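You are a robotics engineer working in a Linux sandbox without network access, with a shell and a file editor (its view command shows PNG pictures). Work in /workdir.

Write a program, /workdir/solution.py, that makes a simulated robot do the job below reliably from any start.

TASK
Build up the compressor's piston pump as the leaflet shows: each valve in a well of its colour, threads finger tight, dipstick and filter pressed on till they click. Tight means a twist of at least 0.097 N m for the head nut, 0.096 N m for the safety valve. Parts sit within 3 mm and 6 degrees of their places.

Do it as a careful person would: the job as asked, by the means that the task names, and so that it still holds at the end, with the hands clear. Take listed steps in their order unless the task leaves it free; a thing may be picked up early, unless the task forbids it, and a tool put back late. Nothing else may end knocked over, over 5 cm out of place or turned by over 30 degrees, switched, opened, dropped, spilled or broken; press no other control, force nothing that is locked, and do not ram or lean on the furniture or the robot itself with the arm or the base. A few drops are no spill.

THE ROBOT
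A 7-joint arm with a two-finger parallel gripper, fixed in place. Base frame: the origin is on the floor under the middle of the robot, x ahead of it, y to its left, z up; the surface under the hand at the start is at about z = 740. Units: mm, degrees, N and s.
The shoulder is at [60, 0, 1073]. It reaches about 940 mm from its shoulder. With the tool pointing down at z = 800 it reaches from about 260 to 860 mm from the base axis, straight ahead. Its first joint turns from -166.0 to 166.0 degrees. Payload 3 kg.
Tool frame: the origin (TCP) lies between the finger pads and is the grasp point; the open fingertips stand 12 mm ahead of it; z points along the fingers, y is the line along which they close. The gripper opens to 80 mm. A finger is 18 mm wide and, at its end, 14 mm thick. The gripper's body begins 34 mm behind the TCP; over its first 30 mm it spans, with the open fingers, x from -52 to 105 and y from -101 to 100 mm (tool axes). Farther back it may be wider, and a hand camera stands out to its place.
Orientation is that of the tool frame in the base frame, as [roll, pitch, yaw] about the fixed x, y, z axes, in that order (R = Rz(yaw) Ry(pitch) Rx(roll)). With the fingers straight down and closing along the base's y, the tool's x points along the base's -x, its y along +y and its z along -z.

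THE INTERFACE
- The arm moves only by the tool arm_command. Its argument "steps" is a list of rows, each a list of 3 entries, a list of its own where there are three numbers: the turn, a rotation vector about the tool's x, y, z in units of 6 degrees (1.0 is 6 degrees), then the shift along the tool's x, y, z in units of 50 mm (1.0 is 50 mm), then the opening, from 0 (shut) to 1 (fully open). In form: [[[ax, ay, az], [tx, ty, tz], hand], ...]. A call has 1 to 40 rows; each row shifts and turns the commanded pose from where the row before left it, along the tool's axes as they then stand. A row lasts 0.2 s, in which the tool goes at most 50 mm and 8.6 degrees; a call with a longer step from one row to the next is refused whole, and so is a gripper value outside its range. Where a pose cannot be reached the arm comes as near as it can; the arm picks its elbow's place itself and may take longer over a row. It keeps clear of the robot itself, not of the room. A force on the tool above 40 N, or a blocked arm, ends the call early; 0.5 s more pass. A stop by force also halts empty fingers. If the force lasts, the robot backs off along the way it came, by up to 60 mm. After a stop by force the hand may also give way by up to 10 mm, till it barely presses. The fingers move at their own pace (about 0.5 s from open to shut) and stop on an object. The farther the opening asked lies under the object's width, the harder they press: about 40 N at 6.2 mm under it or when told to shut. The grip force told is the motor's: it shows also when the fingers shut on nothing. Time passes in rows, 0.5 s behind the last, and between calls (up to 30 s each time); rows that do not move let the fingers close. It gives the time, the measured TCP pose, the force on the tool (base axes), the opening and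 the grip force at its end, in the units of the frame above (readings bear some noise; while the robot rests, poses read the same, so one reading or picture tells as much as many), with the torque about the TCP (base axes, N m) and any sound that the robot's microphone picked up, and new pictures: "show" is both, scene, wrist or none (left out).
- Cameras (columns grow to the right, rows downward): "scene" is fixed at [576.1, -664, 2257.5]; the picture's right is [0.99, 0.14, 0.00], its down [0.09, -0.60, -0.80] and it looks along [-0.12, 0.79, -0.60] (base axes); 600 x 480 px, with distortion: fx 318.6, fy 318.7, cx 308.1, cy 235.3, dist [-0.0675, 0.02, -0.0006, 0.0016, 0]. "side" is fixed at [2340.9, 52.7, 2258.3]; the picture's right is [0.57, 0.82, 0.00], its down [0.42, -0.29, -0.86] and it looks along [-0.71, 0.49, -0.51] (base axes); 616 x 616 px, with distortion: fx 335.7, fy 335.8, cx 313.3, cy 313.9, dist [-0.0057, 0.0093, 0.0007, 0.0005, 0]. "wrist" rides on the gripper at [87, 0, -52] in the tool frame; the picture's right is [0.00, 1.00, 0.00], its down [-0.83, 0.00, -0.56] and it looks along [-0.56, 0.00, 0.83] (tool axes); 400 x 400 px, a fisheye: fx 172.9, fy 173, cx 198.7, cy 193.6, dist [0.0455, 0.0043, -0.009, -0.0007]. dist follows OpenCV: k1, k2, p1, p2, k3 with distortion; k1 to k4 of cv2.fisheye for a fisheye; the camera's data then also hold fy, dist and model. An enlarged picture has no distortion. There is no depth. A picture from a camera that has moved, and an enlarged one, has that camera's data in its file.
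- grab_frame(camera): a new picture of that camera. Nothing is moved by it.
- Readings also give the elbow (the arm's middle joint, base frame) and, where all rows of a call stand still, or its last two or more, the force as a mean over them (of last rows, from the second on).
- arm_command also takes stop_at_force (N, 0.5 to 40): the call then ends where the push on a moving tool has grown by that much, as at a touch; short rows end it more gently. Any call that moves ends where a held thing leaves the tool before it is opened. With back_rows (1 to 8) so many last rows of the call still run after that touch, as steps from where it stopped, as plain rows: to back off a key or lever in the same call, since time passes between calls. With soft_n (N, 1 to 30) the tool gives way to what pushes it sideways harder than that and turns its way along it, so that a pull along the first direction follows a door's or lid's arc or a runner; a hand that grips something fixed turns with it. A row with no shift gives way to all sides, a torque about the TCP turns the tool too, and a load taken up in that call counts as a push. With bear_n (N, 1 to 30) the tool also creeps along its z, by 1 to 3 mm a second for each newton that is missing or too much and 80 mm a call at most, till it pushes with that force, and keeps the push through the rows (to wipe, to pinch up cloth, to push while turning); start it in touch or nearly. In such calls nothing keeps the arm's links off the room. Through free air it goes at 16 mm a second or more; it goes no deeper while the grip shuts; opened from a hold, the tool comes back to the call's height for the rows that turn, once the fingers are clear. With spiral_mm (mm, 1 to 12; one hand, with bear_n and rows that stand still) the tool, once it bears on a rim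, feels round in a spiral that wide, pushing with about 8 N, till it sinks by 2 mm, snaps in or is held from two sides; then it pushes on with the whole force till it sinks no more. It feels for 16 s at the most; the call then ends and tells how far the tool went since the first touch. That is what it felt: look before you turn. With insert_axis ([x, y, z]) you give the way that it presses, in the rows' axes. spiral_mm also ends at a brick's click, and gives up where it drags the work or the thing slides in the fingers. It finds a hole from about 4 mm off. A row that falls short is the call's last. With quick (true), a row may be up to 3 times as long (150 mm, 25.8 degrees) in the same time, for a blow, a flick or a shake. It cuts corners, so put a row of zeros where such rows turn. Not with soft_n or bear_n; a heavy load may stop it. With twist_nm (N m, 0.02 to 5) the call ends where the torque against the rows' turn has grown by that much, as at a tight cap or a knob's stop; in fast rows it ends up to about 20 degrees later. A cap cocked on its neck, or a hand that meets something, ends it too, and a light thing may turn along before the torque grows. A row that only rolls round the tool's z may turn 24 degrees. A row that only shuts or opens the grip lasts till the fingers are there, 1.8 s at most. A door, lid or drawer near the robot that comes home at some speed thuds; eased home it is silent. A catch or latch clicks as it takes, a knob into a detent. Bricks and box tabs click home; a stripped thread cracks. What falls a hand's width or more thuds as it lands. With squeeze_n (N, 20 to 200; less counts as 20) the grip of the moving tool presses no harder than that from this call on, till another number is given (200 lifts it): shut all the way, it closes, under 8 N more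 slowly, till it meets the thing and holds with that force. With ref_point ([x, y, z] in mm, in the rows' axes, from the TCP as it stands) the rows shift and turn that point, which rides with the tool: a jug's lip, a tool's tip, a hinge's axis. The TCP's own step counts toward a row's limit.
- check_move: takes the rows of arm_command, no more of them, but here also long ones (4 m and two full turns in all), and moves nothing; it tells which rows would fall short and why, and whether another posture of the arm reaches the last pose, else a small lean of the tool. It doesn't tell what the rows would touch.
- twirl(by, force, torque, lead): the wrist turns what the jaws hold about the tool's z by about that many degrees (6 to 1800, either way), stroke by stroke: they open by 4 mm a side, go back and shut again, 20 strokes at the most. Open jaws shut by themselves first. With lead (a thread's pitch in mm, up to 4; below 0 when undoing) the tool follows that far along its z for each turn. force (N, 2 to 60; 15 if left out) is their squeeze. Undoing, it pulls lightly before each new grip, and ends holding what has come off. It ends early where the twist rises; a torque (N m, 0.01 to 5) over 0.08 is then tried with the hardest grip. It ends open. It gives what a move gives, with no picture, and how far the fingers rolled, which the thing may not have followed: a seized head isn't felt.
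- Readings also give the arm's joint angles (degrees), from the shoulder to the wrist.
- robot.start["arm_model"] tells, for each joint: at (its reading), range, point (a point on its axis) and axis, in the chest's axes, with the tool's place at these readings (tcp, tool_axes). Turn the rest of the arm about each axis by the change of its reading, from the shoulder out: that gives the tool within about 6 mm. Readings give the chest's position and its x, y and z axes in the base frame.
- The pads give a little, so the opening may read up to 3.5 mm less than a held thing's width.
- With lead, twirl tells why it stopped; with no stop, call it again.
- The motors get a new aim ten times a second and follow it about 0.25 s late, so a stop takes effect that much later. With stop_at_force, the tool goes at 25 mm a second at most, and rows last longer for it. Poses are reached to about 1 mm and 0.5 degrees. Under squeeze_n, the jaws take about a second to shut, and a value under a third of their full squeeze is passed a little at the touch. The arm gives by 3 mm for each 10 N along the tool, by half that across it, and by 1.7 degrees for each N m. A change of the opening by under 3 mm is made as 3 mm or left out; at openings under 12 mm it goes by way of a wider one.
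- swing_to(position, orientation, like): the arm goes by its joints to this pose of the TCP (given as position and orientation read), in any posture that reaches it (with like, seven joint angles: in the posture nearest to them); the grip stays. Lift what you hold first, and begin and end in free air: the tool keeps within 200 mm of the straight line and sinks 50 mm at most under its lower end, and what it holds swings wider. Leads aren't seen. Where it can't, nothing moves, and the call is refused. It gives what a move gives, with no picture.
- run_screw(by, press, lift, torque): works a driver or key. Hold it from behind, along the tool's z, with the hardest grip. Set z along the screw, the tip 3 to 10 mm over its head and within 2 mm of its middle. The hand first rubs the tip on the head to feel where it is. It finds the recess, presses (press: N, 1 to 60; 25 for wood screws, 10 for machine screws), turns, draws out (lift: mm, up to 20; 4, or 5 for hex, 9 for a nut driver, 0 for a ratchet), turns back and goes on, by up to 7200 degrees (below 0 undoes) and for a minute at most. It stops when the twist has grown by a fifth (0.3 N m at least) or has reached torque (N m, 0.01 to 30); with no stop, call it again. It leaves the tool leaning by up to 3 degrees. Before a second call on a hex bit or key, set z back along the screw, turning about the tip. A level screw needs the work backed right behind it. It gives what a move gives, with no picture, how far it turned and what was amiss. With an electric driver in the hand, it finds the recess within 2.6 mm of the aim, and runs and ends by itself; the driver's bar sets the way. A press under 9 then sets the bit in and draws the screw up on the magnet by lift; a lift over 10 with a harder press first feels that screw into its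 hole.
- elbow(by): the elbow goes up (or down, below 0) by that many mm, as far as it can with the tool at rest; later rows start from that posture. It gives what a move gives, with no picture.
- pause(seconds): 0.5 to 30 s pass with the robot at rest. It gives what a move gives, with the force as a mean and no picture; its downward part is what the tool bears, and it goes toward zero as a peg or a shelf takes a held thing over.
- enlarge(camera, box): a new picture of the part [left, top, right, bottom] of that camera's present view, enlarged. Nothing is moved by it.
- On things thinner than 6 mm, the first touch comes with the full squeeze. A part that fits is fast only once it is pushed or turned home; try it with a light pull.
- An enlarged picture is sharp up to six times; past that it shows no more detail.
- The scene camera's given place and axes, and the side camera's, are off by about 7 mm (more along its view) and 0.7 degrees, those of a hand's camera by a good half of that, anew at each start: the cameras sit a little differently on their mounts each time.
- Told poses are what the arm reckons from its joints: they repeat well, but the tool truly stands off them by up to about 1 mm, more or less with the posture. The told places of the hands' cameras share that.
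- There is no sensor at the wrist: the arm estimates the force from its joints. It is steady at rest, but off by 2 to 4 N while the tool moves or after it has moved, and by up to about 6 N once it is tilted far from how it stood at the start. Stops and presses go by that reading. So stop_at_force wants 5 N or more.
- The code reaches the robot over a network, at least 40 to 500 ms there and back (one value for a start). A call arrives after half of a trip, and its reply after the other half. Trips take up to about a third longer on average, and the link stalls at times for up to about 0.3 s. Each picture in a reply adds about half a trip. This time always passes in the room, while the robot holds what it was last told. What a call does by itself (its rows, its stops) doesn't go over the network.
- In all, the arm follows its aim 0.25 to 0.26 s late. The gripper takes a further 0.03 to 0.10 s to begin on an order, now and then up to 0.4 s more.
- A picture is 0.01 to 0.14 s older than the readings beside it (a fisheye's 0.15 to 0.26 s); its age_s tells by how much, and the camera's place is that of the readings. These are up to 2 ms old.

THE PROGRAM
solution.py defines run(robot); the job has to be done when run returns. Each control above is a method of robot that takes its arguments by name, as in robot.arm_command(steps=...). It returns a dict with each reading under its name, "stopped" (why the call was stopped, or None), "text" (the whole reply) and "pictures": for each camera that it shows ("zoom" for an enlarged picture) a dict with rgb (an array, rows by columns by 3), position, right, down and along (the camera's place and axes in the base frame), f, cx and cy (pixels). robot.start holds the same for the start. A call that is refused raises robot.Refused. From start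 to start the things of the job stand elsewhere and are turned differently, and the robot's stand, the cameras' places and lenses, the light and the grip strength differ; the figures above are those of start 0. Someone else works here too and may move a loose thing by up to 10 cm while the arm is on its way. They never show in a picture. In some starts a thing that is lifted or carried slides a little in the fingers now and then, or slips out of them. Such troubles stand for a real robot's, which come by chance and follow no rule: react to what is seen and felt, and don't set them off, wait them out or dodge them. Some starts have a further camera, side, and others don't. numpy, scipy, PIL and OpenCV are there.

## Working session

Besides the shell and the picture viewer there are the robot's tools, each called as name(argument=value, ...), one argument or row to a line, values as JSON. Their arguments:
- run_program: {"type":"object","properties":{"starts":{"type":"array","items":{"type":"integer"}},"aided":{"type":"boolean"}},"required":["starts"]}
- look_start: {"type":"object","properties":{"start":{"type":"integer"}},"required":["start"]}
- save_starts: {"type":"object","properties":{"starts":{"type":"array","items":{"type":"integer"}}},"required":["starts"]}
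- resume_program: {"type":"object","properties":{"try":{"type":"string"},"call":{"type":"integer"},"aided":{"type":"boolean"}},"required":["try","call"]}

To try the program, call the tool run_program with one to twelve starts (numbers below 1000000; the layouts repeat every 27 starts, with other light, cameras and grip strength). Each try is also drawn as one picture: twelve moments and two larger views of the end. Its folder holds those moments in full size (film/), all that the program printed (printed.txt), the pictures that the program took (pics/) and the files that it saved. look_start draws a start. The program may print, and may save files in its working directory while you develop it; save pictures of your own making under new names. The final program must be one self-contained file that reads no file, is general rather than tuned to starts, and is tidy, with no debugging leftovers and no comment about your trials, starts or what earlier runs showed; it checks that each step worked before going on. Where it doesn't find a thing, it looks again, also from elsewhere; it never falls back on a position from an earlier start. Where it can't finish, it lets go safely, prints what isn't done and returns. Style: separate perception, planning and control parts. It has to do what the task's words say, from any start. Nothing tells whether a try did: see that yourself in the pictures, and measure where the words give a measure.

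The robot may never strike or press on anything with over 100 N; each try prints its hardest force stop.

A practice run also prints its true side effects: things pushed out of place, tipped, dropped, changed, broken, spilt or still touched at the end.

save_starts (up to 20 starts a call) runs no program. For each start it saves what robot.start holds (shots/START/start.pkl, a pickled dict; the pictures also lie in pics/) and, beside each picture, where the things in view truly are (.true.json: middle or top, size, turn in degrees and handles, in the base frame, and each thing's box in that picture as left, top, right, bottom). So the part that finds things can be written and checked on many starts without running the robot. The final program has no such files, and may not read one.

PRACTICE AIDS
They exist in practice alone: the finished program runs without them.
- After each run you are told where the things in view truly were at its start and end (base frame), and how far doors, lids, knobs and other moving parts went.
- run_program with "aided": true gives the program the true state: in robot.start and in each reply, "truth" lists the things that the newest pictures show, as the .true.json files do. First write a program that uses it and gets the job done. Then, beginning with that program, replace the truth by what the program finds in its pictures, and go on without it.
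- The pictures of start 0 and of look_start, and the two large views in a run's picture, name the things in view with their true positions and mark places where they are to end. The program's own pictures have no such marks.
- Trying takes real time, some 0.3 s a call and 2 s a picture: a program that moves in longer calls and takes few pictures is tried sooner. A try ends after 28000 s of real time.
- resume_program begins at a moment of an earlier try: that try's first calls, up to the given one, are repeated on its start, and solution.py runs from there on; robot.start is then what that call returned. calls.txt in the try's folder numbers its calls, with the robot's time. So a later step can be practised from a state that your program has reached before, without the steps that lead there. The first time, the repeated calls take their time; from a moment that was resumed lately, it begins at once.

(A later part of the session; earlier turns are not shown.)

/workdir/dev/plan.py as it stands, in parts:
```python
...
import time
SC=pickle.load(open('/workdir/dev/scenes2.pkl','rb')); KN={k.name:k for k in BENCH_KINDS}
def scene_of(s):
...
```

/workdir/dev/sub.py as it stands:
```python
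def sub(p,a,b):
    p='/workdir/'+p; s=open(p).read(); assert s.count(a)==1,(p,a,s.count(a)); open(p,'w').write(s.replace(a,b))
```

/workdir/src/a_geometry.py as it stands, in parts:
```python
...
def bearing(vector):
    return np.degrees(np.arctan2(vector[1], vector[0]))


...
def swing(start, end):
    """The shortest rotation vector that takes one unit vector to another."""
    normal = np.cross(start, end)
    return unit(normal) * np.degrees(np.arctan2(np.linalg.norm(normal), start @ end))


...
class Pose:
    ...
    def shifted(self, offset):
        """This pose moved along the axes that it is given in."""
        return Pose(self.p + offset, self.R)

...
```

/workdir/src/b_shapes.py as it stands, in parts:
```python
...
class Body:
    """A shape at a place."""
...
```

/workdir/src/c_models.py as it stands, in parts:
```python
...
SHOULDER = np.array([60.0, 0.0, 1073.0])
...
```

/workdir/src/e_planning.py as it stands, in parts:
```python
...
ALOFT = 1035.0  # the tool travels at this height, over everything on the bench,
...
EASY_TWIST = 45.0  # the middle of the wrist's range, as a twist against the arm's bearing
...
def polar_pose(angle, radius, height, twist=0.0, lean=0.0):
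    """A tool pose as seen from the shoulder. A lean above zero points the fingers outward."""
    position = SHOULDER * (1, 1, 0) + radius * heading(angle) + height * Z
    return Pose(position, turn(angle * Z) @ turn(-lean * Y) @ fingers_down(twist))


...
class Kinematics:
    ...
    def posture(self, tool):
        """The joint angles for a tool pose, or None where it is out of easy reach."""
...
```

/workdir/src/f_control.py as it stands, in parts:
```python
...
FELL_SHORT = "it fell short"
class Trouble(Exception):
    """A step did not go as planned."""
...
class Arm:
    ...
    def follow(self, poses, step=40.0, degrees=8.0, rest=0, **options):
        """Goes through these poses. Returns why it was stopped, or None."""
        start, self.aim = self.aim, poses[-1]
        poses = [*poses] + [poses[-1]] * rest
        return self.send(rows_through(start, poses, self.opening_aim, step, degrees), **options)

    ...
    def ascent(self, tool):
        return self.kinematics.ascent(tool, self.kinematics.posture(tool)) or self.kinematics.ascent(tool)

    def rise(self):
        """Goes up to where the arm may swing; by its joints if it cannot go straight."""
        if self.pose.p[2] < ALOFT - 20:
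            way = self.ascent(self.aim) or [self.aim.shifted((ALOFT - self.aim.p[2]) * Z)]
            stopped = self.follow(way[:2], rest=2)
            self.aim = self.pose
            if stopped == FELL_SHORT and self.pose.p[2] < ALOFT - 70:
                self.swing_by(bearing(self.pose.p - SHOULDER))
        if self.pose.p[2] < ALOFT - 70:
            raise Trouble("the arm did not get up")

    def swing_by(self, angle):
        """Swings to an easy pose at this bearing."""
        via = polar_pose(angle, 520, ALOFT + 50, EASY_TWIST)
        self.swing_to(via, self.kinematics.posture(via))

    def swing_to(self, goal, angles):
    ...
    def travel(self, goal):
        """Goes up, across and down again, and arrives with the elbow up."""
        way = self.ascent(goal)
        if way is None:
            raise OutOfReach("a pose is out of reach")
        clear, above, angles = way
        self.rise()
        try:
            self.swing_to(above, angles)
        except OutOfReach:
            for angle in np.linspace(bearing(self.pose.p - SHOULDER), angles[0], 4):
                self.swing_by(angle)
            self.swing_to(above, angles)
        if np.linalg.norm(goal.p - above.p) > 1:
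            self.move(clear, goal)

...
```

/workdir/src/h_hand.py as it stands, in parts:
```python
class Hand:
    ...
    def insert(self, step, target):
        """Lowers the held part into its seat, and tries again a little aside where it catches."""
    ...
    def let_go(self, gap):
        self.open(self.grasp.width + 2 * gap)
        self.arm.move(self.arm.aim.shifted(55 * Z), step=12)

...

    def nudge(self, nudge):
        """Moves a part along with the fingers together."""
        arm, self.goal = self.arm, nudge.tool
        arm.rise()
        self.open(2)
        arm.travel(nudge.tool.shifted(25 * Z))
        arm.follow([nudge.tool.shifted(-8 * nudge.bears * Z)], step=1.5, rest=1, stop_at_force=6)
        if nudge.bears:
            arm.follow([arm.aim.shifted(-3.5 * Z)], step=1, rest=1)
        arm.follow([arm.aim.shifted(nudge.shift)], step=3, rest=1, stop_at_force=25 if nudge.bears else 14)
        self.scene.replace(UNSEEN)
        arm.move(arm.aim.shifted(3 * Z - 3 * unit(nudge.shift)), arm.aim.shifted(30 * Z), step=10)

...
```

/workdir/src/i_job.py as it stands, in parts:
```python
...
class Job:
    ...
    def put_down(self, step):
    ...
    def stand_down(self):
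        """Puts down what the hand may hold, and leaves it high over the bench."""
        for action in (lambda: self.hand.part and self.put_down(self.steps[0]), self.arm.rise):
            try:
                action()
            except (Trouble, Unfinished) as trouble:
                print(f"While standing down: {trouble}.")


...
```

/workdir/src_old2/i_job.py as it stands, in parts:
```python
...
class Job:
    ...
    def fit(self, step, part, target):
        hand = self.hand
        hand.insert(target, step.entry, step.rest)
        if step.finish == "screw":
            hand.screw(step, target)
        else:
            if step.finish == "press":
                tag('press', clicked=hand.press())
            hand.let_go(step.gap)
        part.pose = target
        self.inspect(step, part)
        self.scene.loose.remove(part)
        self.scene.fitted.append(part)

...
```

```bash
cd /workdir; sed -n 1,330p src/e_planning.py
```

```text
# ======================================================================================
# Planning
# ======================================================================================

ALOFT = 1035.0  # the tool travels at this height, over everything on the bench,
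ALOFT_RADIUS = 700.0  # and no farther than this from the shoulder
SCREW_LIFT = 2.2  # a screwed part is turned this much higher up than it is taken
SEATED = 2.0  # a part that is no farther over its seat than this sits in it
EASY_TWIST = 45.0  # the middle of the wrist's range, as a twist against the arm's bearing


def radius_of(point):
    return np.hypot(*(point - SHOULDER)[:2])


def polar_pose(angle, radius, height, twist=0.0, lean=0.0):
    """A tool pose as seen from the shoulder. A lean above zero points the fingers outward."""
    position = SHOULDER * (1, 1, 0) + radius * heading(angle) + height * Z
    return Pose(position, turn(angle * Z) @ turn(-lean * Y) @ fingers_down(twist))


def twist_of(tool):
    """How far the hand is turned about its fingers, against the arm's bearing."""
    upright = turn(swing(tool.R[:, 2], -Z)) @ tool.R
    return wrap(bearing(-upright[:, 0]) - bearing(tool.p - SHOULDER) - EASY_TWIST) + EASY_TWIST


def poses_between(start, goal, spacing=15.0, degrees=8.0):
    """Poses on the straight way to a goal, with the hand turning the way that the wrist can."""
    ends = np.array([np.r_[tool.p, swing(-Z, tool.R[:, 2]), bearing(tool.p - SHOULDER) + twist_of(tool)]
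                     for tool in (start, goal)])
    change = ends[1] - ends[0]
    count = max(np.hypot(*change[:2]) / spacing, np.linalg.norm(change[3:]) / degrees)
    return [Pose(row[:3], turn(row[3:6]) @ fingers_down(row[6]))
            for row in np.linspace(*ends, int(count) + 2)]


class Kinematics:
    """The arm's chain of joints, and its postures with the elbow up."""

    MARGIN = 6.0
    LEAST_BEND = 32.0  # an elbow that is straighter than this follows badly

    def __init__(self, start):
        model = start["arm_model"]
        chest = Pose(start["chest position"], np.array(start["chest axes"]).T)
        self.zero, self.range = np.array(model["at"]), np.array(model["range"], float)
        self.range += (self.MARGIN, -self.MARGIN)
        self.range[3, 0] = self.LEAST_BEND
        self.points, self.axes = chest @ model["point"], np.array(model["axis"]) @ chest.R.T
        self.tool = chest @ Pose(model["tcp"], np.array(model["tool_axes"]).T)

    def chain(self, angles):
        """The joints' points and axes, and the tool's pose, at these angles."""
        moved, points, axes = Pose(), [], []
        for point, axis, change in zip(self.points, self.axes, np.radians(angles - self.zero)):
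            points.append(moved @ point)
            axes.append(moved.R @ axis)
            rotation = cv2.Rodrigues(axis * change)[0]
            moved = moved @ Pose(point - rotation @ point, rotation)
        return np.array(points), np.array(axes), moved @ self.tool

    def posture(self, tool):
        """The joint angles for a tool pose, or None where it is out of easy reach."""
        angles = np.array([bearing(tool.p - SHOULDER), 20, 0, 100, 0, 60, -twist_of(tool)])
        free = [0, 1, 3, 4, 5, 6]
        for _ in range(25):
            points, axes, reached = self.chain(angles)
            miss = np.r_[(tool.p - reached.p) / 300, cv2.Rodrigues(tool.R @ reached.R.T)[0][:, 0]]
            if np.abs(miss).max() < 1e-3:
                within = (angles >= self.range[:, 0]) & (angles <= self.range[:, 1])
                return angles if within.all() else None
            slopes = np.c_[np.cross(axes, reached.p - points) / 300, axes][free]
            step = np.degrees(np.linalg.solve(slopes @ slopes.T + 1e-4 * np.eye(6), slopes @ miss))
            angles[free] += step / max(1.0, np.abs(step).max() / 20)
        return None

    def wrist_skin(self, angles):
        """Points all over the wrist and the forearm."""
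        points, axes, _ = self.chain(angles)
        along = axes[4] * np.sign(axes[4] @ (points[3] - points[5]))
        return Pose(points[5], np.c_[along, np.cross(axes[5], along), axes[5]]) @ WRIST_SKIN

    def is_smooth(self, way):
        """Whether the arm can follow these poses without its wrist flipping over."""
        postures = [angles for angles in map(self.posture, way) if angles is not None]
        return np.all(np.abs(np.diff(postures, axis=0)) < 20)

    def ascent(self, tool, start=None):
        """The way from a pose up to where the arm may swing, and the posture there, or None.

        Where the posture at the start is given, the wrist does not flip over on that way.
        """
        straight = (tool.shifted(max(0.0, z - tool.p[2]) * Z) for z in (970, 930, 890))
        clear = next((pose for pose in straight if self.posture(pose) is not None), None)
        inward = -heading(bearing(tool.p - SHOULDER))
        for shift in (0, 40, -40, 80, -80, -120, 130, -170) if clear else ():
            shift += max(0.0, radius_of(tool.p) - ALOFT_RADIUS)
            above = tool.shifted(shift * inward + max(0.0, ALOFT - tool.p[2]) * Z)
            angles = self.posture(above)
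            if angles is not None and (start is None or np.abs(angles - start).max() < 80):
                return clear, above, angles
        return None


@dataclass(eq=False)
class Grasp:
    """The tool's pose in a part's frame, the part's width there, and what speaks against it."""
    pose: Pose
    width: float
    cost: float
    floor: float  # the fingertips stay this far over the part's lowest point
    roll: float  # the hand comes in tipped sideways by this much
    skew: float  # the part turns by this much as the jaws shut on it,
    rake: float  # and one finger draws it this far to the middle

    @property
    def opening(self):
        return self.width + 11 + 2 * abs(self.rake)

    def settled(self, part):
        """The pose that a part takes as the jaws shut."""
        return part.pose @ Pose.level((0, 0, 0), self.skew) @ Pose(self.rake * Y)

    def at(self, part):
        """The tool's pose on a part."""
        tool, reach = self.settled(part) @ self.pose @ Pose(axes=turn(self.roll * X)), self.opening / 2 + 14
        tips = tool @ dots((-9, 9), (-reach, reach), FINGERTIP)
        return tool.shifted(max(0.0, part.bottom + self.floor - tips[:, 2].min()) * Z)

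    def hold(self, part):
        """The part's pose in the tool's frame once the jaws have shut."""
        lift = (self.settled(part) @ self.pose).inverse() @ self.at(part).p
        return (self.pose @ Pose(lift * (1, 0, 1))).inverse()


def grasps(height, width, leans=(0,), shifts=(0,), rolls=(0,), skews=(0,), rakes=(0,), floors=(1.5,),
           azimuths=(0,), cost=0):
    """All grasps with these leans, shifts, rolls, skews and rakes, each either way."""
    signed = [sorted({sign * value for value in values for sign in (1, -1)})
              for values in (leans, shifts, rolls, skews, rakes)]
    found = []
    for lean, shift, roll, skew, rake, floor, azimuth in itertools.product(*signed, floors, azimuths):
        pose = Pose((shift, 0, height), fingers_down(azimuth) @ turn(lean * Y))
        oddness = (8 * abs(shift) / width + abs(roll) / 8 + abs(skew) / 8 + 2 * abs(rake) ** 0.5
                   + 2 * floors.index(floor))
        found.append(Grasp(pose, width, cost + oddness, floor, roll, skew, rake))
    return found


def slab_grasps(height, *args, **options):
    return grasps(height, 56, *args, azimuths=(0, 180), **options)


def by_its_ends(length, tilt=90):
    """The grasps of a part that lies at this tilt in which the jaws shut along its axis."""
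    return [Grasp(Pose(length / 2 * Z, fingers_down(0) @ turn(side * Y) @ turn(spin * Z) @ turn(lean * Y)),
                  length, cost=0, floor=1.5, roll=0, skew=0, rake=0)
            for side, spin, lean in itertools.product((tilt, -tilt), (90, -90), range(-30, 31, 15))]


def side_on(choices):
    """The grasps in which the hand camera does not look along the part's axis."""
    return [grasp for grasp in choices if abs(unit(grasp.pose @ CAMERA[0].pose.p - grasp.pose.p)[2]) < 0.88]


@dataclass(eq=False)
class Step:
    """One part and how it is fitted. Heights count from its seat."""
    kind: Kind
    seat: tuple  # in the pump's frame
    entry: float  # the height at which the part may first touch
    rest: float  # the height to which it is lowered
    fitting: list  # the grasps with which it can be fitted
    spare: list  # the grasps with which it can be moved to a better place, or set upright
    squeeze: float = 40.0
    gap: float = 5.0  # how far each finger opens when it lets go
    sinks: float = 2.0  # if it catches no higher than this over its rest, it slides home when let go
    finish: str = "lay"  # or "press" or "screw"
    turns: int = 0  # the length of its thread
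    twist: float = 0.0  # what counts as tight, in N m

    @property
    def spin(self):
        """How far the part may be turned in its seat before it looks the same again."""
        return {360: 1, 60: 30, ROUND: 0}[self.kind.period]

    def height_in(self, seat, pose):
        """How high a part with this pose is over its seat, or infinity if it is aside or askew."""
        off = seat.inverse() @ pose
        is_turned = self.kind.period == 360 and abs(off.yaw) > 4
        return np.inf if np.hypot(*off.p[:2]) > 2.2 or off.tilt > 4.5 or is_turned else abs(off.p[2])


def leaflet_steps():
    """The leaflet's steps in their order."""
    slight, steep, any_lean = range(0, 50, 5), range(36, 145, 9), range(0, 181, 6)
    gasket = [*slab_grasps(7, (0, 10, 20, 30), (0, 10, 20), (0, 4), floors=(-6,)),
              *slab_grasps(0, (33,), (0, 8), (0, 5, 10, 15), floors=(0,), cost=4),
              *slab_grasps(0, (0, 20), (0, 8), floors=(0,), cost=16)]
    astray = gasket + slab_grasps(7, slight, (0, 25, 50), floors=(-6, 0), cost=16)
    dipstick = [*grasps(20, 14, steep), *grasps(2, 20, steep, floors=(2, 7.5), cost=2),
                *grasps(-23, 3.7, steep, floors=(3,), cost=5)]
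    valve = [*grasps(8, 19, any_lean, (0, 3), floors=(1.5, 7.5, 9)),
             *grasps(8, 19, any_lean, (0, 3), rakes=(14, 24)), *by_its_ends(15, 101)]
    nut = [*grasps(6, 13, any_lean, (0, 3), skews=(0, 15, 30)),
           *grasps(6, 13, range(0, 25, 3), (0, 3), skews=(0, 15, 30), rakes=(15, 27)), *by_its_ends(10)]
    by_its_bosses = grasps(37.5, 63, range(60, 121, 6), (2.5,), azimuths=(90, 270), cost=3)
    head = [*slab_grasps(25, range(0, 181, 8), (0, 15, 30), (0, 5, 10)),
            *[grasp for grasp in by_its_bosses if grasp.pose.p[0] > 0]]
    return [
        Step(COPPER_KIND, (0, 0, 0), STUD_TOP, 8, gasket, astray, squeeze=20),
        Step(DIPSTICK_KIND, OIL_HOLE, 36, 1.5, side_on(grasps(22, 14, (50, 57, 64, 85, 90, 95))),
             side_on(dipstick), squeeze=200, finish="press"),
        Step(PLATE_KIND, (0, 0, 1.5), STUD_TOP - 1.5, 0, slab_grasps(14, (0, 12)),
             slab_grasps(8, any_lean, (0, 20, 38, 52), (0, 4), rakes=(0, 6), floors=(1.5, 4))),
        *[Step(VALVE_KINDS["blue" if y > 0 else "red"], (x, y, 5.5), 6, 0, grasps(19.5, 17), valve,
               gap=2, sinks=6.5)
          for x, y in WELLS],
        Step(MINT_KIND, (0, 0, 11.5), STUD_TOP - 11.5, 8, gasket, astray, squeeze=20),
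        Step(HEAD_KIND, (0, 0, 13), STUD_TOP - 13, 0, slab_grasps(25) + slab_grasps(27, (12,)),
             head, squeeze=200),
        *[Step(NUT_KIND, (x, y, 39), STUD_TOP - 39, 8.2, grasps(13.5, 13), nut, gap=2.75,
               finish="screw", turns=6, twist=0.097)
          for x, y in STUDS],
        Step(SAFETY_KIND, (BOSS, 0, 44), 8.2, 3.6,
             [*grasps(24, 17, range(0, 36, 7), rolls=(0, 7), skews=(0, 15), floors=(12,)),
              *grasps(21, 17, range(45, 91, 9), skews=(30,), cost=2)],
             grasps(17, 17, steep, skews=(30,)) + grasps(31, 13, any_lean, skews=(0, 30), cost=3),
             gap=3, finish="screw", turns=3, twist=0.096),
        Step(BASE_KIND, (SPIGOT, 0, 55), 12.2, 1.5, grasps(23.5, 19), grasps(6, 49, any_lean),
             squeeze=200, finish="press"),
        Step(ELEMENT_KIND, (SPIGOT, 0, 60.3), 12.7, 0, grasps(22, 36),
             grasps(13, 36, any_lean, floors=(1.5, 8)) + by_its_ends(22), squeeze=20),
        Step(COVER_KIND, (SPIGOT, 0, 60.3), 22, 1.5, grasps(20, 50),
             grasps(15, 50, any_lean, floors=(1.5, 8)), squeeze=200, finish="press")]


@dataclass
class Plan:
    """A part is taken as if it had the pose source, for its seat at the pose target or to be put down."""
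    grasp: Grasp
    source: Pose
    target: Pose = None


@dataclass
class Nudge:
    """The shut fingers go from the pose tool by a shift, beside a part or bearing on it."""
    tool: Pose
    shift: np.ndarray
    bears: bool


def slide(part, point, shift):
    """The stages by which a part slides and turns on the level as one of its points is moved."""
    inertia, stages = np.sum(np.ptp(part.corners(), axis=0)[:2] ** 2) / 12, [part]
    for share in (0, 0.25, 0.5, 0.75):
        pivot = point + share * shift
        lever = (pivot - stages[-1].middle) * (1, 1, 0)
        yaw = np.degrees(np.cross(lever, shift / 4)[2] / (inertia + lever @ lever))
        stages.append(Body(part.shape, Pose.level(pivot + shift / 4, yaw) @ stages[-1].pose.shifted(-pivot)))
    return stages[1:]


def alike(pose, period):
    """The poses in which a thing with this period is the same as in this one."""
    return [pose @ Pose.level((0, 0, 0), yaw) for yaw in np.arange(0, 360, period or 15)]


def best_of(rated):
    """Of pairs of a rating (or None) and a choice, the one that is rated best, or two Nones."""
    return max((pair for pair in rated if pair[0] is not None), key=lambda pair: pair[0],
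               default=(None, None))


def release(kind, hold, opening):
    """How best to let go of a part so held, on the bench: a cost, the hand's lean and the part's drop.

    A part that has fallen over is turned as far upright as the hand can lean, and tips the rest.
    """
    leans = np.arange(-90, 91, 1.5)
    ups = (fingers_down(0) @ turn(np.outer(leans, Y)))[:, 2]
    skin = hand_skin(opening)[::3]
    lowest = (skin @ ups.T - np.where(skin[:, 2:] > -7, 0.5, 5)).min(0)
    drops = np.maximum((hold @ kind.shape.skin(3) @ ups.T).min(0) - lowest, 0)
    tilts = np.degrees(np.arccos(np.clip(ups @ hold.R[:, 2], -1, 1)))
    rests = np.array([look.resting.tilt for look in kind.looks])
    goal = rests.max() if kind.lies else 0
    results = goal if kind.lies else rests[np.abs(tilts[:, None] + 15 - rests).argmin(1)]
    costs = np.abs(results - goal) / 3 + np.abs(tilts - results) / 6 + drops / 2 + np.abs(leans) / 20
    best = np.argmin(costs)
    return costs[best], leans[best], drops[best]


def rests_so(kind, pose, level):
    """Whether a part that is let go in this pose will stay as it is."""
    return (Body(kind.shape, pose).bottom < level + 7
            and any(abs(look.resting.tilt - pose.tilt) < 4 for look in kind.looks))


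class Planner:
    """Chooses poses of the hand that are in reach and clear of everything in the scene."""

    AMPLE = 12.0  # more room round the hand than this is no better
    BEST = 6 * AMPLE ** 0.5
    HEADROOM = 18.0  # what is carried keeps this far over other things

    def __init__(self, kinematics, scene):
        self.kinematics, self.scene = kinematics, scene
        self.letdowns = []  # the poses that the hand has gone for in vain in the present step

    def rate(self, tool, opening, part=None, least=1.2):
        """How good a pose of the hand is, or None where it will not do."""
        skin = hand_skin(opening)
        points = tool @ skin
        if np.min(points[:, 2] - np.where(skin[:, 2] > -7, -1, 2.5)) < self.scene.level:
            return None
        room = self.scene.room(points, self.AMPLE, part)
        angles = self.kinematics.posture(tool) if room >= least else None
        if angles is None or self.kinematics.ascent(tool, angles) is None:
            return None
        points = self.kinematics.wrist_skin(angles)
        wrist_room = min(self.scene.room(points, 2 * self.AMPLE, part),
                         points[:, 2].min() - self.scene.level)
        if wrist_room < 3:
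            return None
        return 6 * np.sqrt(np.clip(room, 0.01, wrist_room / 2)) - (abs(twist_of(tool) - EASY_TWIST) / 90) ** 3
```

```bash
cd /workdir; sed -n 330,600p src/e_planning.py; cat dev/xf.py dev/wrapper.py
```

```text
        return 6 * np.sqrt(np.clip(room, 0.01, wrist_room / 2)) - (abs(twist_of(tool) - EASY_TWIST) / 90) ** 3

    def rate_for_work(self, tool, opening, part, least=1.2):
        """Rates a pose in which the camera has to see the fingers, and by how the hand has fared there."""
        rating = self.rate(tool, opening, part, least)
        doubt = sum(3 + 6 * (tool.angle_to(other) < 20) for other in self.letdowns
                    if np.linalg.norm(other.p - tool.p) < 15)
        camera = CAMERA[0].pose.p
        if rating is None or doubt > 9 or self.scene.covers(tool @ (0.13 * camera[None]), tool @ camera, part)[0]:
            return None
        return rating - doubt

    def ways(self, part, choices):
        """The grasps that come from above, each with its cost and the part in the turns that suit it."""
        pose, period = part.pose, part.kind.period
        if period == ROUND:
            is_lying = abs(pose.R[2, 2]) < 0.94
            side = np.cross(Z, pose.R[:, 2]) if is_lying else self.scene.pump.pose.R[:, 1]
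            pose, period = pose @ Pose.level((0, 0, 0), bearing(side @ pose.R) - 90), 180 * is_lying
        guises = [Body(part.shape, guise) for guise in alike(pose, period)]
        verticals, found = np.array([guise.pose.R[2] for guise in guises]), []
        for grasp in choices:
            ups = verticals @ turn(grasp.skew * Z) @ grasp.pose.R @ turn(grasp.roll * X)
            slant = 0.06 if grasp.floor == 0 else 0.15 if grasp.skew else 0.4
            suits = (ups[:, 2] < -0.4) & (np.abs(ups[:, 1]) < slant)
            if suits.any():
                lean = np.degrees(np.arccos(min(1.0, -ups[suits, 2].mean())))
                roll = np.degrees(np.arcsin(np.abs(ups[suits, 1]).mean()))
                found.append((grasp.cost + lean / 4 + roll / 2, grasp, list(itertools.compress(guises, suits))))
        return found

    def taking(self, part, grasp, guises):
        """The rating of the best of these turns of a part for a grasp, and that one."""
        def rate(guise):
            tool = grasp.at(guise)
            shutting = (tool @ hand_skin(width) for width in np.arange(grasp.opening - 20, grasp.width, -20))
            if (part.room(tool @ hand_skin(grasp.opening), 2) < 0.5
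                    or any(self.scene.room(points, 1, part) < 0 for points in shutting)):
                return None
            return self.rate_for_work(tool, grasp.opening, part)
        return best_of((rate(guise), guise) for guise in guises)

    def stroke(self, step, seat):
        """Where the hand begins its strokes on a screwed part, and how far it can roll in each."""
        grasp = step.fitting[0]
        tools = [seat @ Pose(grasp.pose.p + SCREW_LIFT * Z, fingers_down(-angle))
                 for angle in range(0, 360, 10)]
        ratings = np.array([self.rate(tool, grasp.width + 2 * step.gap, least=0.2) or 0 for tool in tools])
        return best_of((rating + span / 30 if rating > 0 else None, (tool, span))
                       for first, tool in enumerate(tools) for span in (60, 120, 180, 240)
                       for rating in [np.roll(ratings, -first)[:span // 10 + 1].min()])[1]

    def seating(self, step, seat, part, width, hold):
        """The rating of the best of the poses that a part so held may have in its seat, and that one."""
        poses = alike(seat, 360 if step.kind.period == 360 else 6 if step.gap < 3 else 15)
        if step.finish == "screw" and hold.R[2, 2] < -0.999:
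            stroke = self.stroke(step, seat)
            poses = [Pose(seat.p, turn((stroke[0] @ hold).yaw * Z))] if stroke else poses
        tool = Pose(step.rest * Z) @ hold.inverse()
        return best_of((self.rate_for_work(pose @ tool, width + 2 * step.gap, part, 0.2), pose) for pose in poses)

    def fitting(self, part, step, seat):
        """The best plan to take a part from where it is straight to its seat, or None."""
        best, plan = -np.inf, None
        for cost, grasp, guises in sorted(self.ways(part, step.fitting), key=lambda way: way[0]):
            taken, guise = self.taking(part, grasp, guises) if best < self.BEST - cost else (None, None)
            if taken is not None and best < taken - cost:
                seated, target = self.seating(step, seat, part, grasp.width, grasp.hold(guise))
                if seated is not None and best < min(taken, seated + 6) - cost:
                    best, plan = min(taken, seated + 6) - cost, Plan(grasp, guise.pose, target)
        return plan

    def moving(self, part, step):
        """The best plan to take a part so that it can be put down in a better way, or None."""
        ways = [(cost + release(part.kind, grasp.hold(guises[0]), grasp.opening)[0], grasp, guises)
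                for cost, grasp, guises in self.ways(part, step.spare)]
        best, plan = -np.inf, None
        for cost, grasp, guises in sorted(ways, key=lambda way: way[0]):
            taken, guise = self.taking(part, grasp, guises) if best < self.BEST - cost else (None, None)
            if taken is not None and best < taken - cost:
                best, plan = taken - cost, Plan(grasp, guise.pose)
        return plan

    def placing(self, part, hold, opening, step, seat):
        """A pose on bare bench for a part so held, if possible one from which it can be fitted."""
        _, lean, drop = release(part.kind, hold, opening)
        spots = np.array([polar_pose(angle, radius, self.scene.level).p
                          for angle in range(-60, 121, 3) for radius in range(470, 701, 25)])
        room = Relief(self.scene, part).room(spots) - 0.6 * part.shape.radius
        merits = (np.minimum(room, 60) + np.minimum(self.scene.pump.distance(spots + 60 * Z), 130) / 3
                  - apart(spots, part.middle) / 20 - 1000 * (room < 10))
        fallback = None
        for _ in range(16):
            spot = spots[np.argmax(merits)]
            merits[apart(spots, spot) < 45] -= 300
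            rated = []
            for azimuth, lift in itertools.product(range(0, 360, 30), (0, 15) if drop > 10 else (0,)):
                body = Body(part.shape, Pose(axes=fingers_down(azimuth) @ turn(lean * Y)) @ hold)
                body.pose = body.pose.shifted(spot + (drop + lift) * Z - (*body.middle[:2], body.bottom))
                if self.scene.room(body.pose @ body.shape.skin(8), 10, part) >= 10:
                    rating = self.rate(body.pose @ hold.inverse(), opening, part, 6)
                    rated += [(rating - lift / 5, body)] if rating else []
            for _, body in sorted(rated, key=lambda pair: -pair[0])[:2]:
                fallback = fallback or body.pose
                if not rests_so(part.kind, body.pose, self.scene.level) or self.fitting(
                        Thing(part.shape, body.pose, part.kind), step, seat):
                    return body.pose
        return fallback

    def escapes(self, part):
        """Points of a part, each with a shift that would take the part to a better place; the best first.

        Parts that are much smaller may be shoved aside.
        """
        scene, skin, found = copy.copy(self.scene), part.shape.skin(8), []
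        scene.loose = [other for other in scene.loose if other.shape.radius > part.shape.radius / 4]
        relief, least = Relief(scene, part), min(scene.room(part.pose @ skin, 1, part), 0) - 2
        sizes = part.shape.high - part.shape.low
        along = part.pose.R[:, np.argmax(sizes)] * sizes.max() * (1, 1, 0)
        shares = (0, 0.35, -0.35) if np.linalg.norm(along) > 40 else (0,)
        for share, angle, length in itertools.product(shares, range(0, 360, 20), (20, 40, 75, 130)):
            point, shift = part.middle + share * along, length * heading(scene.pump.pose.yaw + angle)
            *passed, end = slide(part, point, shift)
            points = end.pose @ skin
            rooms = [scene.room(body.pose @ skin, 30, part) for body in (*passed, end)]
            if min(rooms) > least and relief.room(end.middle[None])[0] > 0:
                far = max(0, apart(points, SHOULDER).min() - 620) + max(0, 450 - radius_of(end.middle))
                merit = rooms[-1] / 2 + scene.room(points + 90 * Z, 110, part) / 2 - far / 3 - 10 * abs(share)
                found.append((merit, point, shift))
        return sorted(found, key=lambda escape: -escape[0])

    def nudging(self, part):
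        """The best way for the shut fingers to move a part that they cannot take, or None.

        They push it from the side where they can, or else bear on its top and draw it along.
        """
        best, nudge, skin, top = -np.inf, None, hand_skin(2)[::3], part.corners()[:, 2].max()
        turns = [(abs(lean) / 5 + abs(roll) / 3, fingers_down(azimuth) @ turn(lean * Y) @ turn(roll * X))
                 for azimuth in self.scene.pump.pose.yaw + np.arange(0, 360, 30)
                 for lean, roll in [*itertools.product((0, -8, -15, -23, -30, -37, -45, 20), [0]),
                                    *itertools.product((0, -12, -24), (20, -20))]]
        styles = [(cost + more, axes, floor, aside)
                  for more, floor, aside in ((0, 1.5, 0), (3, 8.5, 0), (6, 1.5, 7), (15, None, 0))
                  if top > part.bottom + 3 + (floor or -3) for cost, axes in turns]
        for merit, point, shift in self.escapes(part)[:60]:
            for cost, axes, floor, aside in sorted(styles, key=lambda style: style[0]):
                cost += abs(wrap(bearing(axes[:, 1]) - bearing(shift), 90)) / 8 * bool(floor)
                if best >= merit - cost + self.BEST:
                    continue
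                tool = Pose(point + aside * unit(axes[:, 0]), axes) @ Pose(-FINGERTIP * Z)
                tool = tool.shifted((part.bottom + (floor or 0) - (tool @ skin)[:, 2].min()) * Z)
                while part.room(tool @ skin, 4) < (4 if floor else 0.5):
                    tool = tool.shifted(-4 * unit(shift) if floor else 2 * Z)
                rating = self.rate_for_work(tool, 2, part)
                if rating is not None and best < merit - cost + rating and all(
                        self.rate(tool.shifted(share * shift), 2, part) for share in (1, 0.6, 0.3)):
                    best, nudge = merit - cost + rating, Nudge(tool, shift, bears=not floor)
        return nudge

    def awkward(self, steps):
        """The parts, each with its step, that could not go straight to their seats in their turn."""
        scene = copy.copy(self.scene)
        scene.loose, scene.fitted = list(scene.loose), list(scene.fitted)
        ahead, found = Planner(self.kinematics, scene), []
        for step in steps:
            seat = scene.pump.pose @ Pose(step.seat)
            parts = scene.of_kind(step.kind)
            part = next((part for part in parts if ahead.fitting(part, step, seat)), None)
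            if parts and part is None:
                part = parts[0]
                found.append((part, step))
            scene.loose = [other for other in scene.loose if other is not part]
            scene.fitted.append(Thing(step.kind.shape, seat, step.kind))
        return found

    def carrying(self, start, goal, part, hold, width):
        """A way for the hand and what it holds, or None.

        It keeps low up to some point, and from there on high enough for the rest. Of such ways it
        is the one on which a part that slips out would come to the least harm.
        """
        skin = np.vstack([hand_skin(width), hold @ part.shape.skin(4)])
        outline = hold @ part.shape.skin(np.inf)
        tight, wide = Relief(self.scene, part), Relief(self.scene, part, 10)

        def harm(way):
            points = np.array([tool @ outline for tool in way])
            risks = np.clip(1 - tight.room(points.reshape(-1, 3)) / 70, 0, 1).reshape(len(way), -1).mean(1)
            middles = points.mean(1)
            lengths = np.linalg.norm(np.diff(middles, axis=0), axis=1)
            return lengths @ ((middles[:, 2] - self.scene.level) * (1 + 4 * risks))[1:]

        def climb(tool, height):
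            heights = np.linspace(tool.p[2], height, 2 + int(abs(height - tool.p[2]) / 20))
            return [Pose((*tool.p[:2], z), tool.R) for z in heights[1:-1]]

        def by_way_of(stop, heights_of):
            low, high = poses_between(start, stop), poses_between(stop, goal)
            heights = heights_of(low + high)
            if None in heights:
                return None
            heights = minimum_filter1d(maximum_filter1d(heights, 7), 5)
            rest = np.maximum.accumulate(heights[len(low):][::-1])[::-1]
            low = [Pose((*tool.p[:2], z), tool.R) for tool, z in zip(low, heights)]
            high = [Pose((*tool.p[:2], z), tool.R) for tool, z in zip(high, rest)]
            return [start, *climb(start, heights[0]), *low, *climb(low[-1], rest[0]), *high]

        def roughly(route):
            return [tool.p[2] + wide.depth(tool @ outline) + self.HEADROOM for tool in route]

        def exactly(route):
            return [self.lowest(tool, skin, wide if k else tight) for k, tool in enumerate(route)]

        spots = goal.p + dots(range(-315, 316, 45), range(-315, 316, 45), 0)
        spots = spots[tight.room(spots + goal.R @ outline.mean(0)) > 35]
        stops = [Pose(spot, goal.R) for spot in (goal.p, start.p, *spots)]
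        stops.sort(key=lambda stop: harm(by_way_of(stop, roughly)))
        ways = filter(None, (by_way_of(stop, exactly) for stop in stops[:8] + [goal]))
        return next(filter(self.kinematics.is_smooth, sorted(ways, key=harm)), None)

    def lowest(self, tool, skin, relief):
        """The least height at which the tool and the wrist are clear and in reach here, or None."""
        tool = tool.shifted((relief.depth(tool @ skin) + self.HEADROOM) * Z)
        for _ in range(6):
            angles = self.kinematics.posture(tool)
            lift = 25 if angles is None else relief.depth(self.kinematics.wrist_skin(angles)) + self.HEADROOM
            if lift < 1:
                return tool.p[2]
            tool = tool.shifted(lift * Z)
        return None

    def viewpoint(self, target, mount, twist=0.0):
        """A pose, high up, from which the hand camera looks down on a point of the bench."""
        rated = []
        for azimuth in bearing(target - SHOULDER) + np.arange(-90, 181, 45):
            for lean in (34, 24, 12, 0, -12):
                axes = fingers_down(azimuth) @ turn(lean * Y)
                along, offset = axes @ mount.R[:, 2], axes @ mount.p
                distance = max(390, (ALOFT + offset[2] - target[2]) / -along[2])
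                tool = Pose(target - distance * along - offset, axes)
                if radius_of(tool.p) <= ALOFT_RADIUS:
                    rated.append((lean - abs(wrap(twist_of(tool) - twist)) / 12, tool))
        rated.sort(key=lambda pair: -pair[0])
        return next((tool for _, tool in rated if self.rate(tool, FULL_OPENING, least=10)), None)

    def closeups(self, thing):
        """Up to two poses from which the hand camera sees a thing well, each from another side."""
        points = thing.middle + (thing.corners() - thing.middle) * (1, 1, 0) + 4 * Z
        rated = []
        angle, radius = bearing(thing.middle - SHOULDER), radius_of(thing.middle)
        for twist, height, lean in itertools.product(range(0, 360, 30), (80, 130, 190), (0, 22, -15)):
            tool = polar_pose(angle, radius, thing.middle[2], twist, lean) @ Pose(-height * Z)
            rating = self.rate(tool, FULL_OPENING, least=10)
            if rating:
                hidden = self.scene.covers(points, tool @ CAMERA[0].pose.p, thing)
                rated.append((rating - 30 * hidden.mean() - height / 30 - abs(lean) / 3, tool))
        first = best_of(rated)[1]
        second = best_of((rating + min(tool.angle_to(first), 90) / 5, tool)
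                         for rating, tool in rated if tool.angle_to(first) > 45)[1]
        return [tool for tool in (first, second) if tool]


# ---- dev experiment: parts are let go at random points of the carry ----
_XP=0.55; _XSEED=3; _xs=dict(rng=None,step=None,n0=0,done=False)
def _true_of(kind,near):
    T=[t for t in getattr(TAP,'last_truth',None) or [] if t['name'].split()[-1]==kind.name.split()[-1]]
    return min(T,key=lambda t:np.linalg.norm(t['centre']-near),default=None)
_carry=Hand.carry
def _xcarry(s,target):
    rng=_xs['rng']
    if _xs['done'] or target.p[2]<800 or rng.random()>_XP:
        _xs['done']|=target.p[2]>=800; return _carry(s,target)
    _xs['done']=True; arm=s.arm
    way=s.planner.carrying(arm.aim,target@s.held.inverse(),s.part,s.held,s.grasp.width)
    if way is None: return _carry(s,target)
    rows=rows_through(arm.aim,way[1:],0,20,8.5); k=int(len(rows)*rng.random()**1.2); rows=rows[:k+3]
    for row in rows[k:]: row[2]=min(80,s.grasp.width+7)/80
    arm.send(rows); arm.aim=arm.pose; diag('INJECT',s.part.kind.name,'row',k,'height %.0f'%(arm.pose.p[2]-740))
    raise Lost('injected')
Hand.carry=_xcarry
_persist=Job.persist
def _xpersist(s,step,action):
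    if _xs['rng'] is None: _xs['rng']=np.random.default_rng([_XSEED,int(abs(s.scene.pump.pose.p[0])*1000)])
    _xs.update(n0=TAP.n,done=False)
    def limited(step):
        if TAP.n-_xs['n0']>420: raise Unfinished('too many calls')
        return action(step)
    _persist(s,step,limited); diag('STEP',step.kind.name,TAP.n-_xs['n0'],'calls')
Job.persist=_xpersist
_ti=Scout.take_in
def _take_in(s,fit,thing,view):
    if thing is not None and thing.kind in s.scene.strayed: tag('studied',kind=thing.kind.name,fit=fit,pose=(thing.pose.p,thing.pose.R))
    _ti(s,fit,thing,view)
Scout.take_in=_take_in


# ---------------- development wrapper (not part of the final program) ----------------
import pickle as _pickle, time as _time, traceback as _tb
np.set_printoptions(precision=2,suppress=True,linewidth=200)
class _Tap:
    def __init__(s, robot):
        s._r=robot; s.start=robot.start; s.Refused=robot.Refused; s.log=[]; s.n=0; s.truth={}; s.pics=[]; s.notes=[]
        s.log.append(dict(name='start',args={},reply=s._strip(robot.start)))
    def _strip(s,r):
        if r.get('truth') is not None: s.last_truth=r['truth']
        r=dict(r); r['pictures']={c:{k:v for k,v in p.items() if k!='rgb'} for c,p in r.get('pictures',{}).items()}; return r
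    def __getattr__(s,name):
        f=getattr(s._r,name)
        def call(**kw):
            s.n+=1
            try: r=f(**kw)
            except s.Refused as e:
                s.log.append(dict(name=name,args=kw,refused=str(e))); raise
            s.log.append(dict(name=name,args=kw,reply=s._strip(r),real=_time.time())); return r
        return call
_zoom=Eye.zoom
def _tapped_zoom(self,box):
    p=_zoom(self,box); p.n=TAP.n
    TAP.log[-1]['pic']=dict(tool=(p.tool.p,p.tool.R),mount=(self.mount.p,self.mount.R),opening=self.arm.opening); return p
Eye.zoom=_tapped_zoom
def tag(_t,**kw): TAP.log[-1].setdefault("tags",[]).append((_t,kw))
_run=run
TAP=None
def run(robot):
    global TAP
    TAP=_Tap(robot); t=_time.process_time()
    try: _run(TAP)
    finally:
        _pickle.dump(TAP.log,open('log.pkl','wb')); print('cpu %.0f s, %d calls'%(_time.process_time()-t,TAP.n))
_DIAG=open('diag.txt','w') if __name__!='offline' else None
def diag(*a):
    c=[e for e in TAP.log if 'clock' in e.get('reply',{})][-1]['reply']['clock']
    print(f'[{TAP.n} {c:.0f}s]',*a,file=_DIAG,flush=True)
_tag0=tag
def tag(_t,**kw):
    _tag0(_t,**kw)
    if _t in('press','inspect','tight','pumpag','host'): diag('   ',_t,*[f'{k}={np.round(np.float64(v),2)}' for k,v in kw.items()])
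def _wrap(cls,name,after):
    f=getattr(cls,name)
    def g(self,*a,**k):
        t=_time.process_time()
        try: r=f(self,*a,**k)
        except Exception as e:
            if not getattr(e,'told',0): diag('   !!',name,repr(e)); e.told=1
            raise
        after(self,r,_time.process_time()-t,*a,**k); return r
    setattr(cls,name,g)
def _p6(p): return np.round(np.r_[p.p,turn_vector(p.R)],1)
_locate=locate
def locate(body,pictures,*a,**k):
    r=_locate(body,pictures,*a,**k); global _LAST; _LAST=r
    TAP.log[pictures[-1].n].setdefault('fits',[]).append(([n for n,v in globals().items() if v is body.shape][:1],(body.pose.p,body.pose.R),(r[0].p,r[0].R),r[1])); return r
_wrap(Scout,'measure_pump',lambda s,r,t,*a:diag('pump',r,s.scene.pump and (s.scene.pump.pose.p,round(s.scene.pump.pose.yaw,1)),'mount',s.eye.mount.p))
_tag1=tag
def tag(_t,**kw):
    _tag1(_t,**kw)
    if _t=='confirm': diag('  seen' if kw['fit']>Scout.SURE else '  doubt',kw['kind'],'%.2f %.2f'%(kw['wide'],kw['fit']),kw['at'].round())
_wrap(Scout,'take_in',lambda s,r,t,fit,thing,view:thing and thing.kind in s.scene.strayed and diag('  stray',thing.kind.name,'%.2f'%fit,thing.middle.round(1),'tilt %.0f'%thing.pose.tilt,_truth(thing)))
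def _truth(thing):
    T=[t for t in getattr(TAP,'last_truth',None) or [] if t['name'].split()[-1]==thing.kind.name.split()[-1]]
    t=min(T,key=lambda t:np.linalg.norm(t['centre']-thing.middle),default=None); return t and ('true',t['centre'],t['tilt'])
_wrap(Scout,'search',lambda s,r,t,*a,**k:(diag('searched; lacks',[k.name for k in BENCH_KINDS if s.scene.lacks(k)],'cpu %.0f'%t),_tag0('scene',things=[(o.kind.name,o.pose.p,o.pose.R) for o in s.scene.loose]+[('block2',o.pose.p,o.pose.R) for o in s.scene.fixtures if o.shape is BLOCK],pump=(s.scene.pump.pose.p,s.scene.pump.pose.R),bench=np.packbits(s.scene.bench))))
def _lean(g): return round(float(Pose(axes=g.pose.R@fingers_down(0).T).tilt))
def _g(g): return 'lean %d'%_lean(g),g.pose.p,'w %d roll %d skew %d rake %d floor %.1f'%(g.width,g.roll,g.skew,g.rake,g.floor)
_wrap(Planner,'nudging',lambda s,r,t,part:diag('NUDGE',r and ('top' if r.bears else 'side',(r.tool.p-part.middle).round(),round(180-r.tool.tilt),r.shift.round()),'cpu %.0f'%t))
_wrap(Hand,'nudge',lambda s,r,t,*a:diag('    dragged',[(np.round(e['reply']['ft_force']).tolist(),(e['reply']['stopped'] or '')[:60]) for e in TAP.log[-4:-1] if 'reply' in e]))
_wrap(Job,'choose',lambda s,r,t,parts,step,seat:r[1] and diag(step.kind.name.upper(),'direct' if r[1].target else 'MOVE','r %.0f'%radius_of(r[0].pose.p),*_g(r[1].grasp),'cpu %.0f'%t))
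_wrap(Hand,'take',lambda s,r,t,part,plan,sq:diag('    took ag %.2f'%_LAST[1],'off',(plan.source.inverse()@part.pose).p.round(1),'op',s.arm.opening))
_wrap(Hand,'look_at_held',lambda s,r,t,reach:(diag('      held',_p6(s.grasp.pose@s.held),'%.2f'%_LAST[1],'lag',s.arm.lag(r)[:3].round(1),'F',s.arm.force.round(),(s.arm.reply['stopped'] or '')[:12])))
_wrap(Hand,'insert',lambda s,r,t,step,target,*a:diag('    in at',_p6(target.inverse()@s.arm.pose@s.held)))
_wrap(Hand,'screw',lambda s,r,t,*a:diag('    screwed'))
_wrap(Hand,'set_down',lambda s,r,t,target:diag('    set down',target.p.round(),'tilt %.0f'%target.tilt))
_wrap(Job,'run',lambda s,r,t,*a:diag('DONE'))
_wrap(Job,'fit',lambda *a:None)
_wrap(Job,'lose',lambda s,r,t:diag('   lost at',s.missed[1].round(),'pump frame',(s.scene.pump.pose.inverse()@s.missed[1]).round()))
_wrap(Planner,'moving',lambda s,r,t,part,*a:diag('moving',part.kind.name,'r %.0f'%radius_of(part.pose.p),*(_g(r.grasp) if r else [None]),'cpu %.0f'%t))
_wrap(Planner,'carrying',lambda s,r,t,start,goal,*a:diag('    way',r and (len(r),[int(p.p[2]-740) for p in r[::3]]),'cpu %.1f'%t))
_wrap(Hand,'carry',lambda s,r,t,*a:diag('    carried; q',s.arm.reply['joint angles']))
def _blk(s,r,t,thing,view):
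    if thing.kind is SAFETY_KIND:
        b=[o for o in s.scene.fixtures if o.shape is BLOCK]; T=[t for t in getattr(TAP,'last_truth',None) or [] if t['name']=='drilled block']
        b and diag('  block',b[0].middle.round(),round(b[0].pose.yaw),T and (T[0]['centre'],T[0]['yaw']))
_wrap(Scout,'accept',_blk)
_wrap(Thing,'check_ends',lambda s,r,t,*a:r and diag('   turned over ->',round(s.pose.tilt),_truth(s)))
```

```bash
cd /workdir; cp -r src src_old9; cat > /tmp/e1.py <<'EOF'
import sys; sys.path.insert(0,'/workdir/dev')
from sub import sub
sub('src/f_control.py','''        """Goes up to where the arm may swing; by its joints if it cannot go straight."""
        if self.pose.p[2] < ALOFT - 20:
            way = self.ascent(self.aim) or [self.aim.shifted((ALOFT - self.aim.p[2]) * Z)]
            stopped = self.follow(way[:2], rest=2)
            self.aim = self.pose
            if stopped == FELL_SHORT and self.pose.p[2] < ALOFT - 70:
                self.swing_by(bearing(self.pose.p - SHOULDER))
        if self.pose.p[2] < ALOFT - 70:
            raise Trouble("the arm did not get up")

    def swing_by(self, angle):
        """Swings to an easy pose at this bearing."""
        via = polar_pose(angle, 520, ALOFT + 50, EASY_TWIST)
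        self.swing_to(via, self.kinematics.posture(via))
''','''        """Goes up to where the arm may swing."""
        if self.pose.p[2] < ALOFT - 20:
            way = self.ascent(self.aim) or [self.aim.shifted((ALOFT - self.aim.p[2]) * Z)]
            self.follow(way[:2], rest=2)
            self.aim = self.pose
        if self.pose.p[2] < ALOFT - 70:
            raise Trouble("the arm did not get up")
''')
sub('src/f_control.py','''                self.swing_by(angle)
''','''                via = polar_pose(angle, 520, ALOFT + 50, EASY_TWIST)
                self.swing_to(via, self.kinematics.posture(via))
''')
sub('src/h_hand.py','''    def nudge(self, nudge):''','''    def set_down_here(self):
        """Lowers the held part till it touches whatever is under it, and lets go."""
        height = Body(self.part.shape, self.arm.pose @ self.held).bottom - self.scene.level
        self.arm.follow([self.arm.pose.shifted(-height * Z)], step=5, rest=1, stop_at_force=8)
        self.let_go(5.5)

    def nudge(self, nudge):''')
sub('src/i_job.py','''        for action in (lambda: self.hand.part and self.put_down(self.steps[0]), self.arm.rise):
''','''        hand = self.hand
        for action in (lambda: hand.part and self.put_down(self.steps[0]),
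                       lambda: hand.part and hand.set_down_here(), self.arm.rise):
''')
sub('src/i_job.py','''    except (Trouble, Unfinished) as trouble:
        print(f"Stopped''','''    except (Trouble, Unfinished, robot.Refused) as trouble:
        print(f"Stopped''')
EOF
python /tmp/e1.py; cat dev/sub.py; cat dev/plan.py | head -60; cat src/a_geometry.py | head -40
```

```text
def sub(p,a,b):
    p='/workdir/'+p; s=open(p).read(); assert s.count(a)==1,(p,a,s.count(a)); open(p,'w').write(s.replace(a,b))
from lib import *
import time
SC=pickle.load(open('/workdir/dev/scenes2.pkl','rb')); KN={k.name:k for k in BENCH_KINDS}
def scene_of(s):
    d=SC[s]; sc=Scene(); sc.pump=Body(PUMP,Pose(*d['pump'])); sc.fixtures.append(sc.pump); sc.level=sc.pump.pose.p[2]-DECK_HEIGHT
    for n,p,R in d['things']:
        if n in KN: sc.add(Thing(KN[n].shape,Pose(p,R),KN[n]))
        elif n=='block2': sc.fixtures.append(Body(BLOCK,Pose(p,R)))
        else:
            v=[q for m,q,_ in d['things'] if m=='safety valve'][0]; po=min(alike(Pose(p,R),180),key=lambda a:apart(a@(0,-30,0),v)); sc.fixtures.append(Body(BLOCK,po@Pose(-30*Y)))
    sc.bench=np.unpackbits(d['bench']).reshape(1000,1000)
    return sc,Planner(Kinematics(d['start']),sc)
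def lean_(g): return round(float(Pose(axes=g.pose.R@fingers_down(0).T).tilt))
def move(pl,part,plan,step,seat):
    part.pose=plan.source; hold=plan.grasp.hold(part); t=pl.placing(part,hold,plan.grasp.opening,step,seat)
    if t is None: return 'NOPLACE'
    w=pl.carrying(plan.grasp.at(part).shifted(12*Z),t@hold.inverse(),part,hold,plan.grasp.width)
    part.pose=t; part.pose=t.shifted((pl.scene.level-part.bottom)*Z); return f't{t.tilt:.0f}'+('' if w else 'NOWAY')
def dry(s):
    sc,pl=scene_of(s); J=Job.__new__(Job); J.scene=sc; J.planner=pl; out=[]; t0=time.time(); tc=0
    for part,step in pl.awkward(leaflet_steps()):
        plan=pl.moving(part,step); out.append(f"[{step.kind.name.split()[-1]} r{radius_of(part.pose.p):.0f} "+(f"{lean_(plan.grasp)} c{plan.grasp.cost:.0f} {move(pl,part,plan,step,J.seat_of(step))}]" if plan else "no]"))
    for step in leaflet_steps():
        seat=J.seat_of(step); txt=''; part=None
        for _ in range(5):
            if not sc.of_kind(step.kind): txt+='missing'; break
            part,plan=J.choose(sc.of_kind(step.kind),step,seat)
            if plan is None:
                way=pl.nudging(part)
                if way is None: txt+=f'FAIL(r{radius_of(part.pose.p):.0f} {(sc.pump.pose.inverse()@part.pose.p)[:2].round()})'; break
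                txt+=f'DRAG(r{radius_of(part.pose.p):.0f})'; part.pose=part.pose.shifted(.7*way.shift); continue
            if plan.target:
                txt+=str(lean_(plan.grasp) or ''); part.pose=plan.source; hold=plan.grasp.hold(part); t1=time.time()
                if not pl.carrying(plan.grasp.at(part).shifted(12*Z),plan.target.shifted((step.entry+10)*Z)@hold.inverse(),part,hold,plan.grasp.width): txt+='NOWAY'
                tc+=time.time()-t1; break
            txt+=f'mv{lean_(plan.grasp)}(r{radius_of(part.pose.p):.0f})'+move(pl,part,plan,step,seat)
        if part: part.pose=seat; sc.loose.remove(part); sc.fitted.append(part)
        if txt: out.append(step.kind.name.split()[-1]+':'+txt)
    return f"{s} {time.time()-t0:.0f}s ({tc:.0f}) "+' '.join(out)
if __name__=='__main__':
    from multiprocessing import Pool
    for r in Pool(2).imap(dry,[int(a) for a in sys.argv[1:]] or sorted(SC)): print(r,flush=True)
"""Builds up the compressor's piston pump as its leaflet shows.

The file has five parts: geometry, the models of the parts, perception, planning, control and
the job itself. Lengths are in mm, angles in degrees and forces in N.
"""
import copy
import functools
import itertools
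from dataclasses import dataclass, field

import cv2
import numpy as np
from scipy.ndimage import maximum_filter1d, minimum_filter1d
from scipy.spatial.transform import Rotation

# ======================================================================================
# Geometry
# ======================================================================================

X, Y, Z = np.eye(3)


def turn(vector):
    """The rotation matrix of a rotation vector in degrees."""
    return Rotation.from_rotvec(vector, degrees=True).as_matrix()


def turn_vector(matrix):
    return Rotation.from_matrix(matrix).as_rotvec(degrees=True)


def unit(vector):
    return vector / np.maximum(np.linalg.norm(vector, axis=-1, keepdims=True), 1e-9)


def heading(angle):
    """The level unit vector at this angle from the base's x."""
    return np.array([np.cos(np.radians(angle)), np.sin(np.radians(angle)), 0.0])
```

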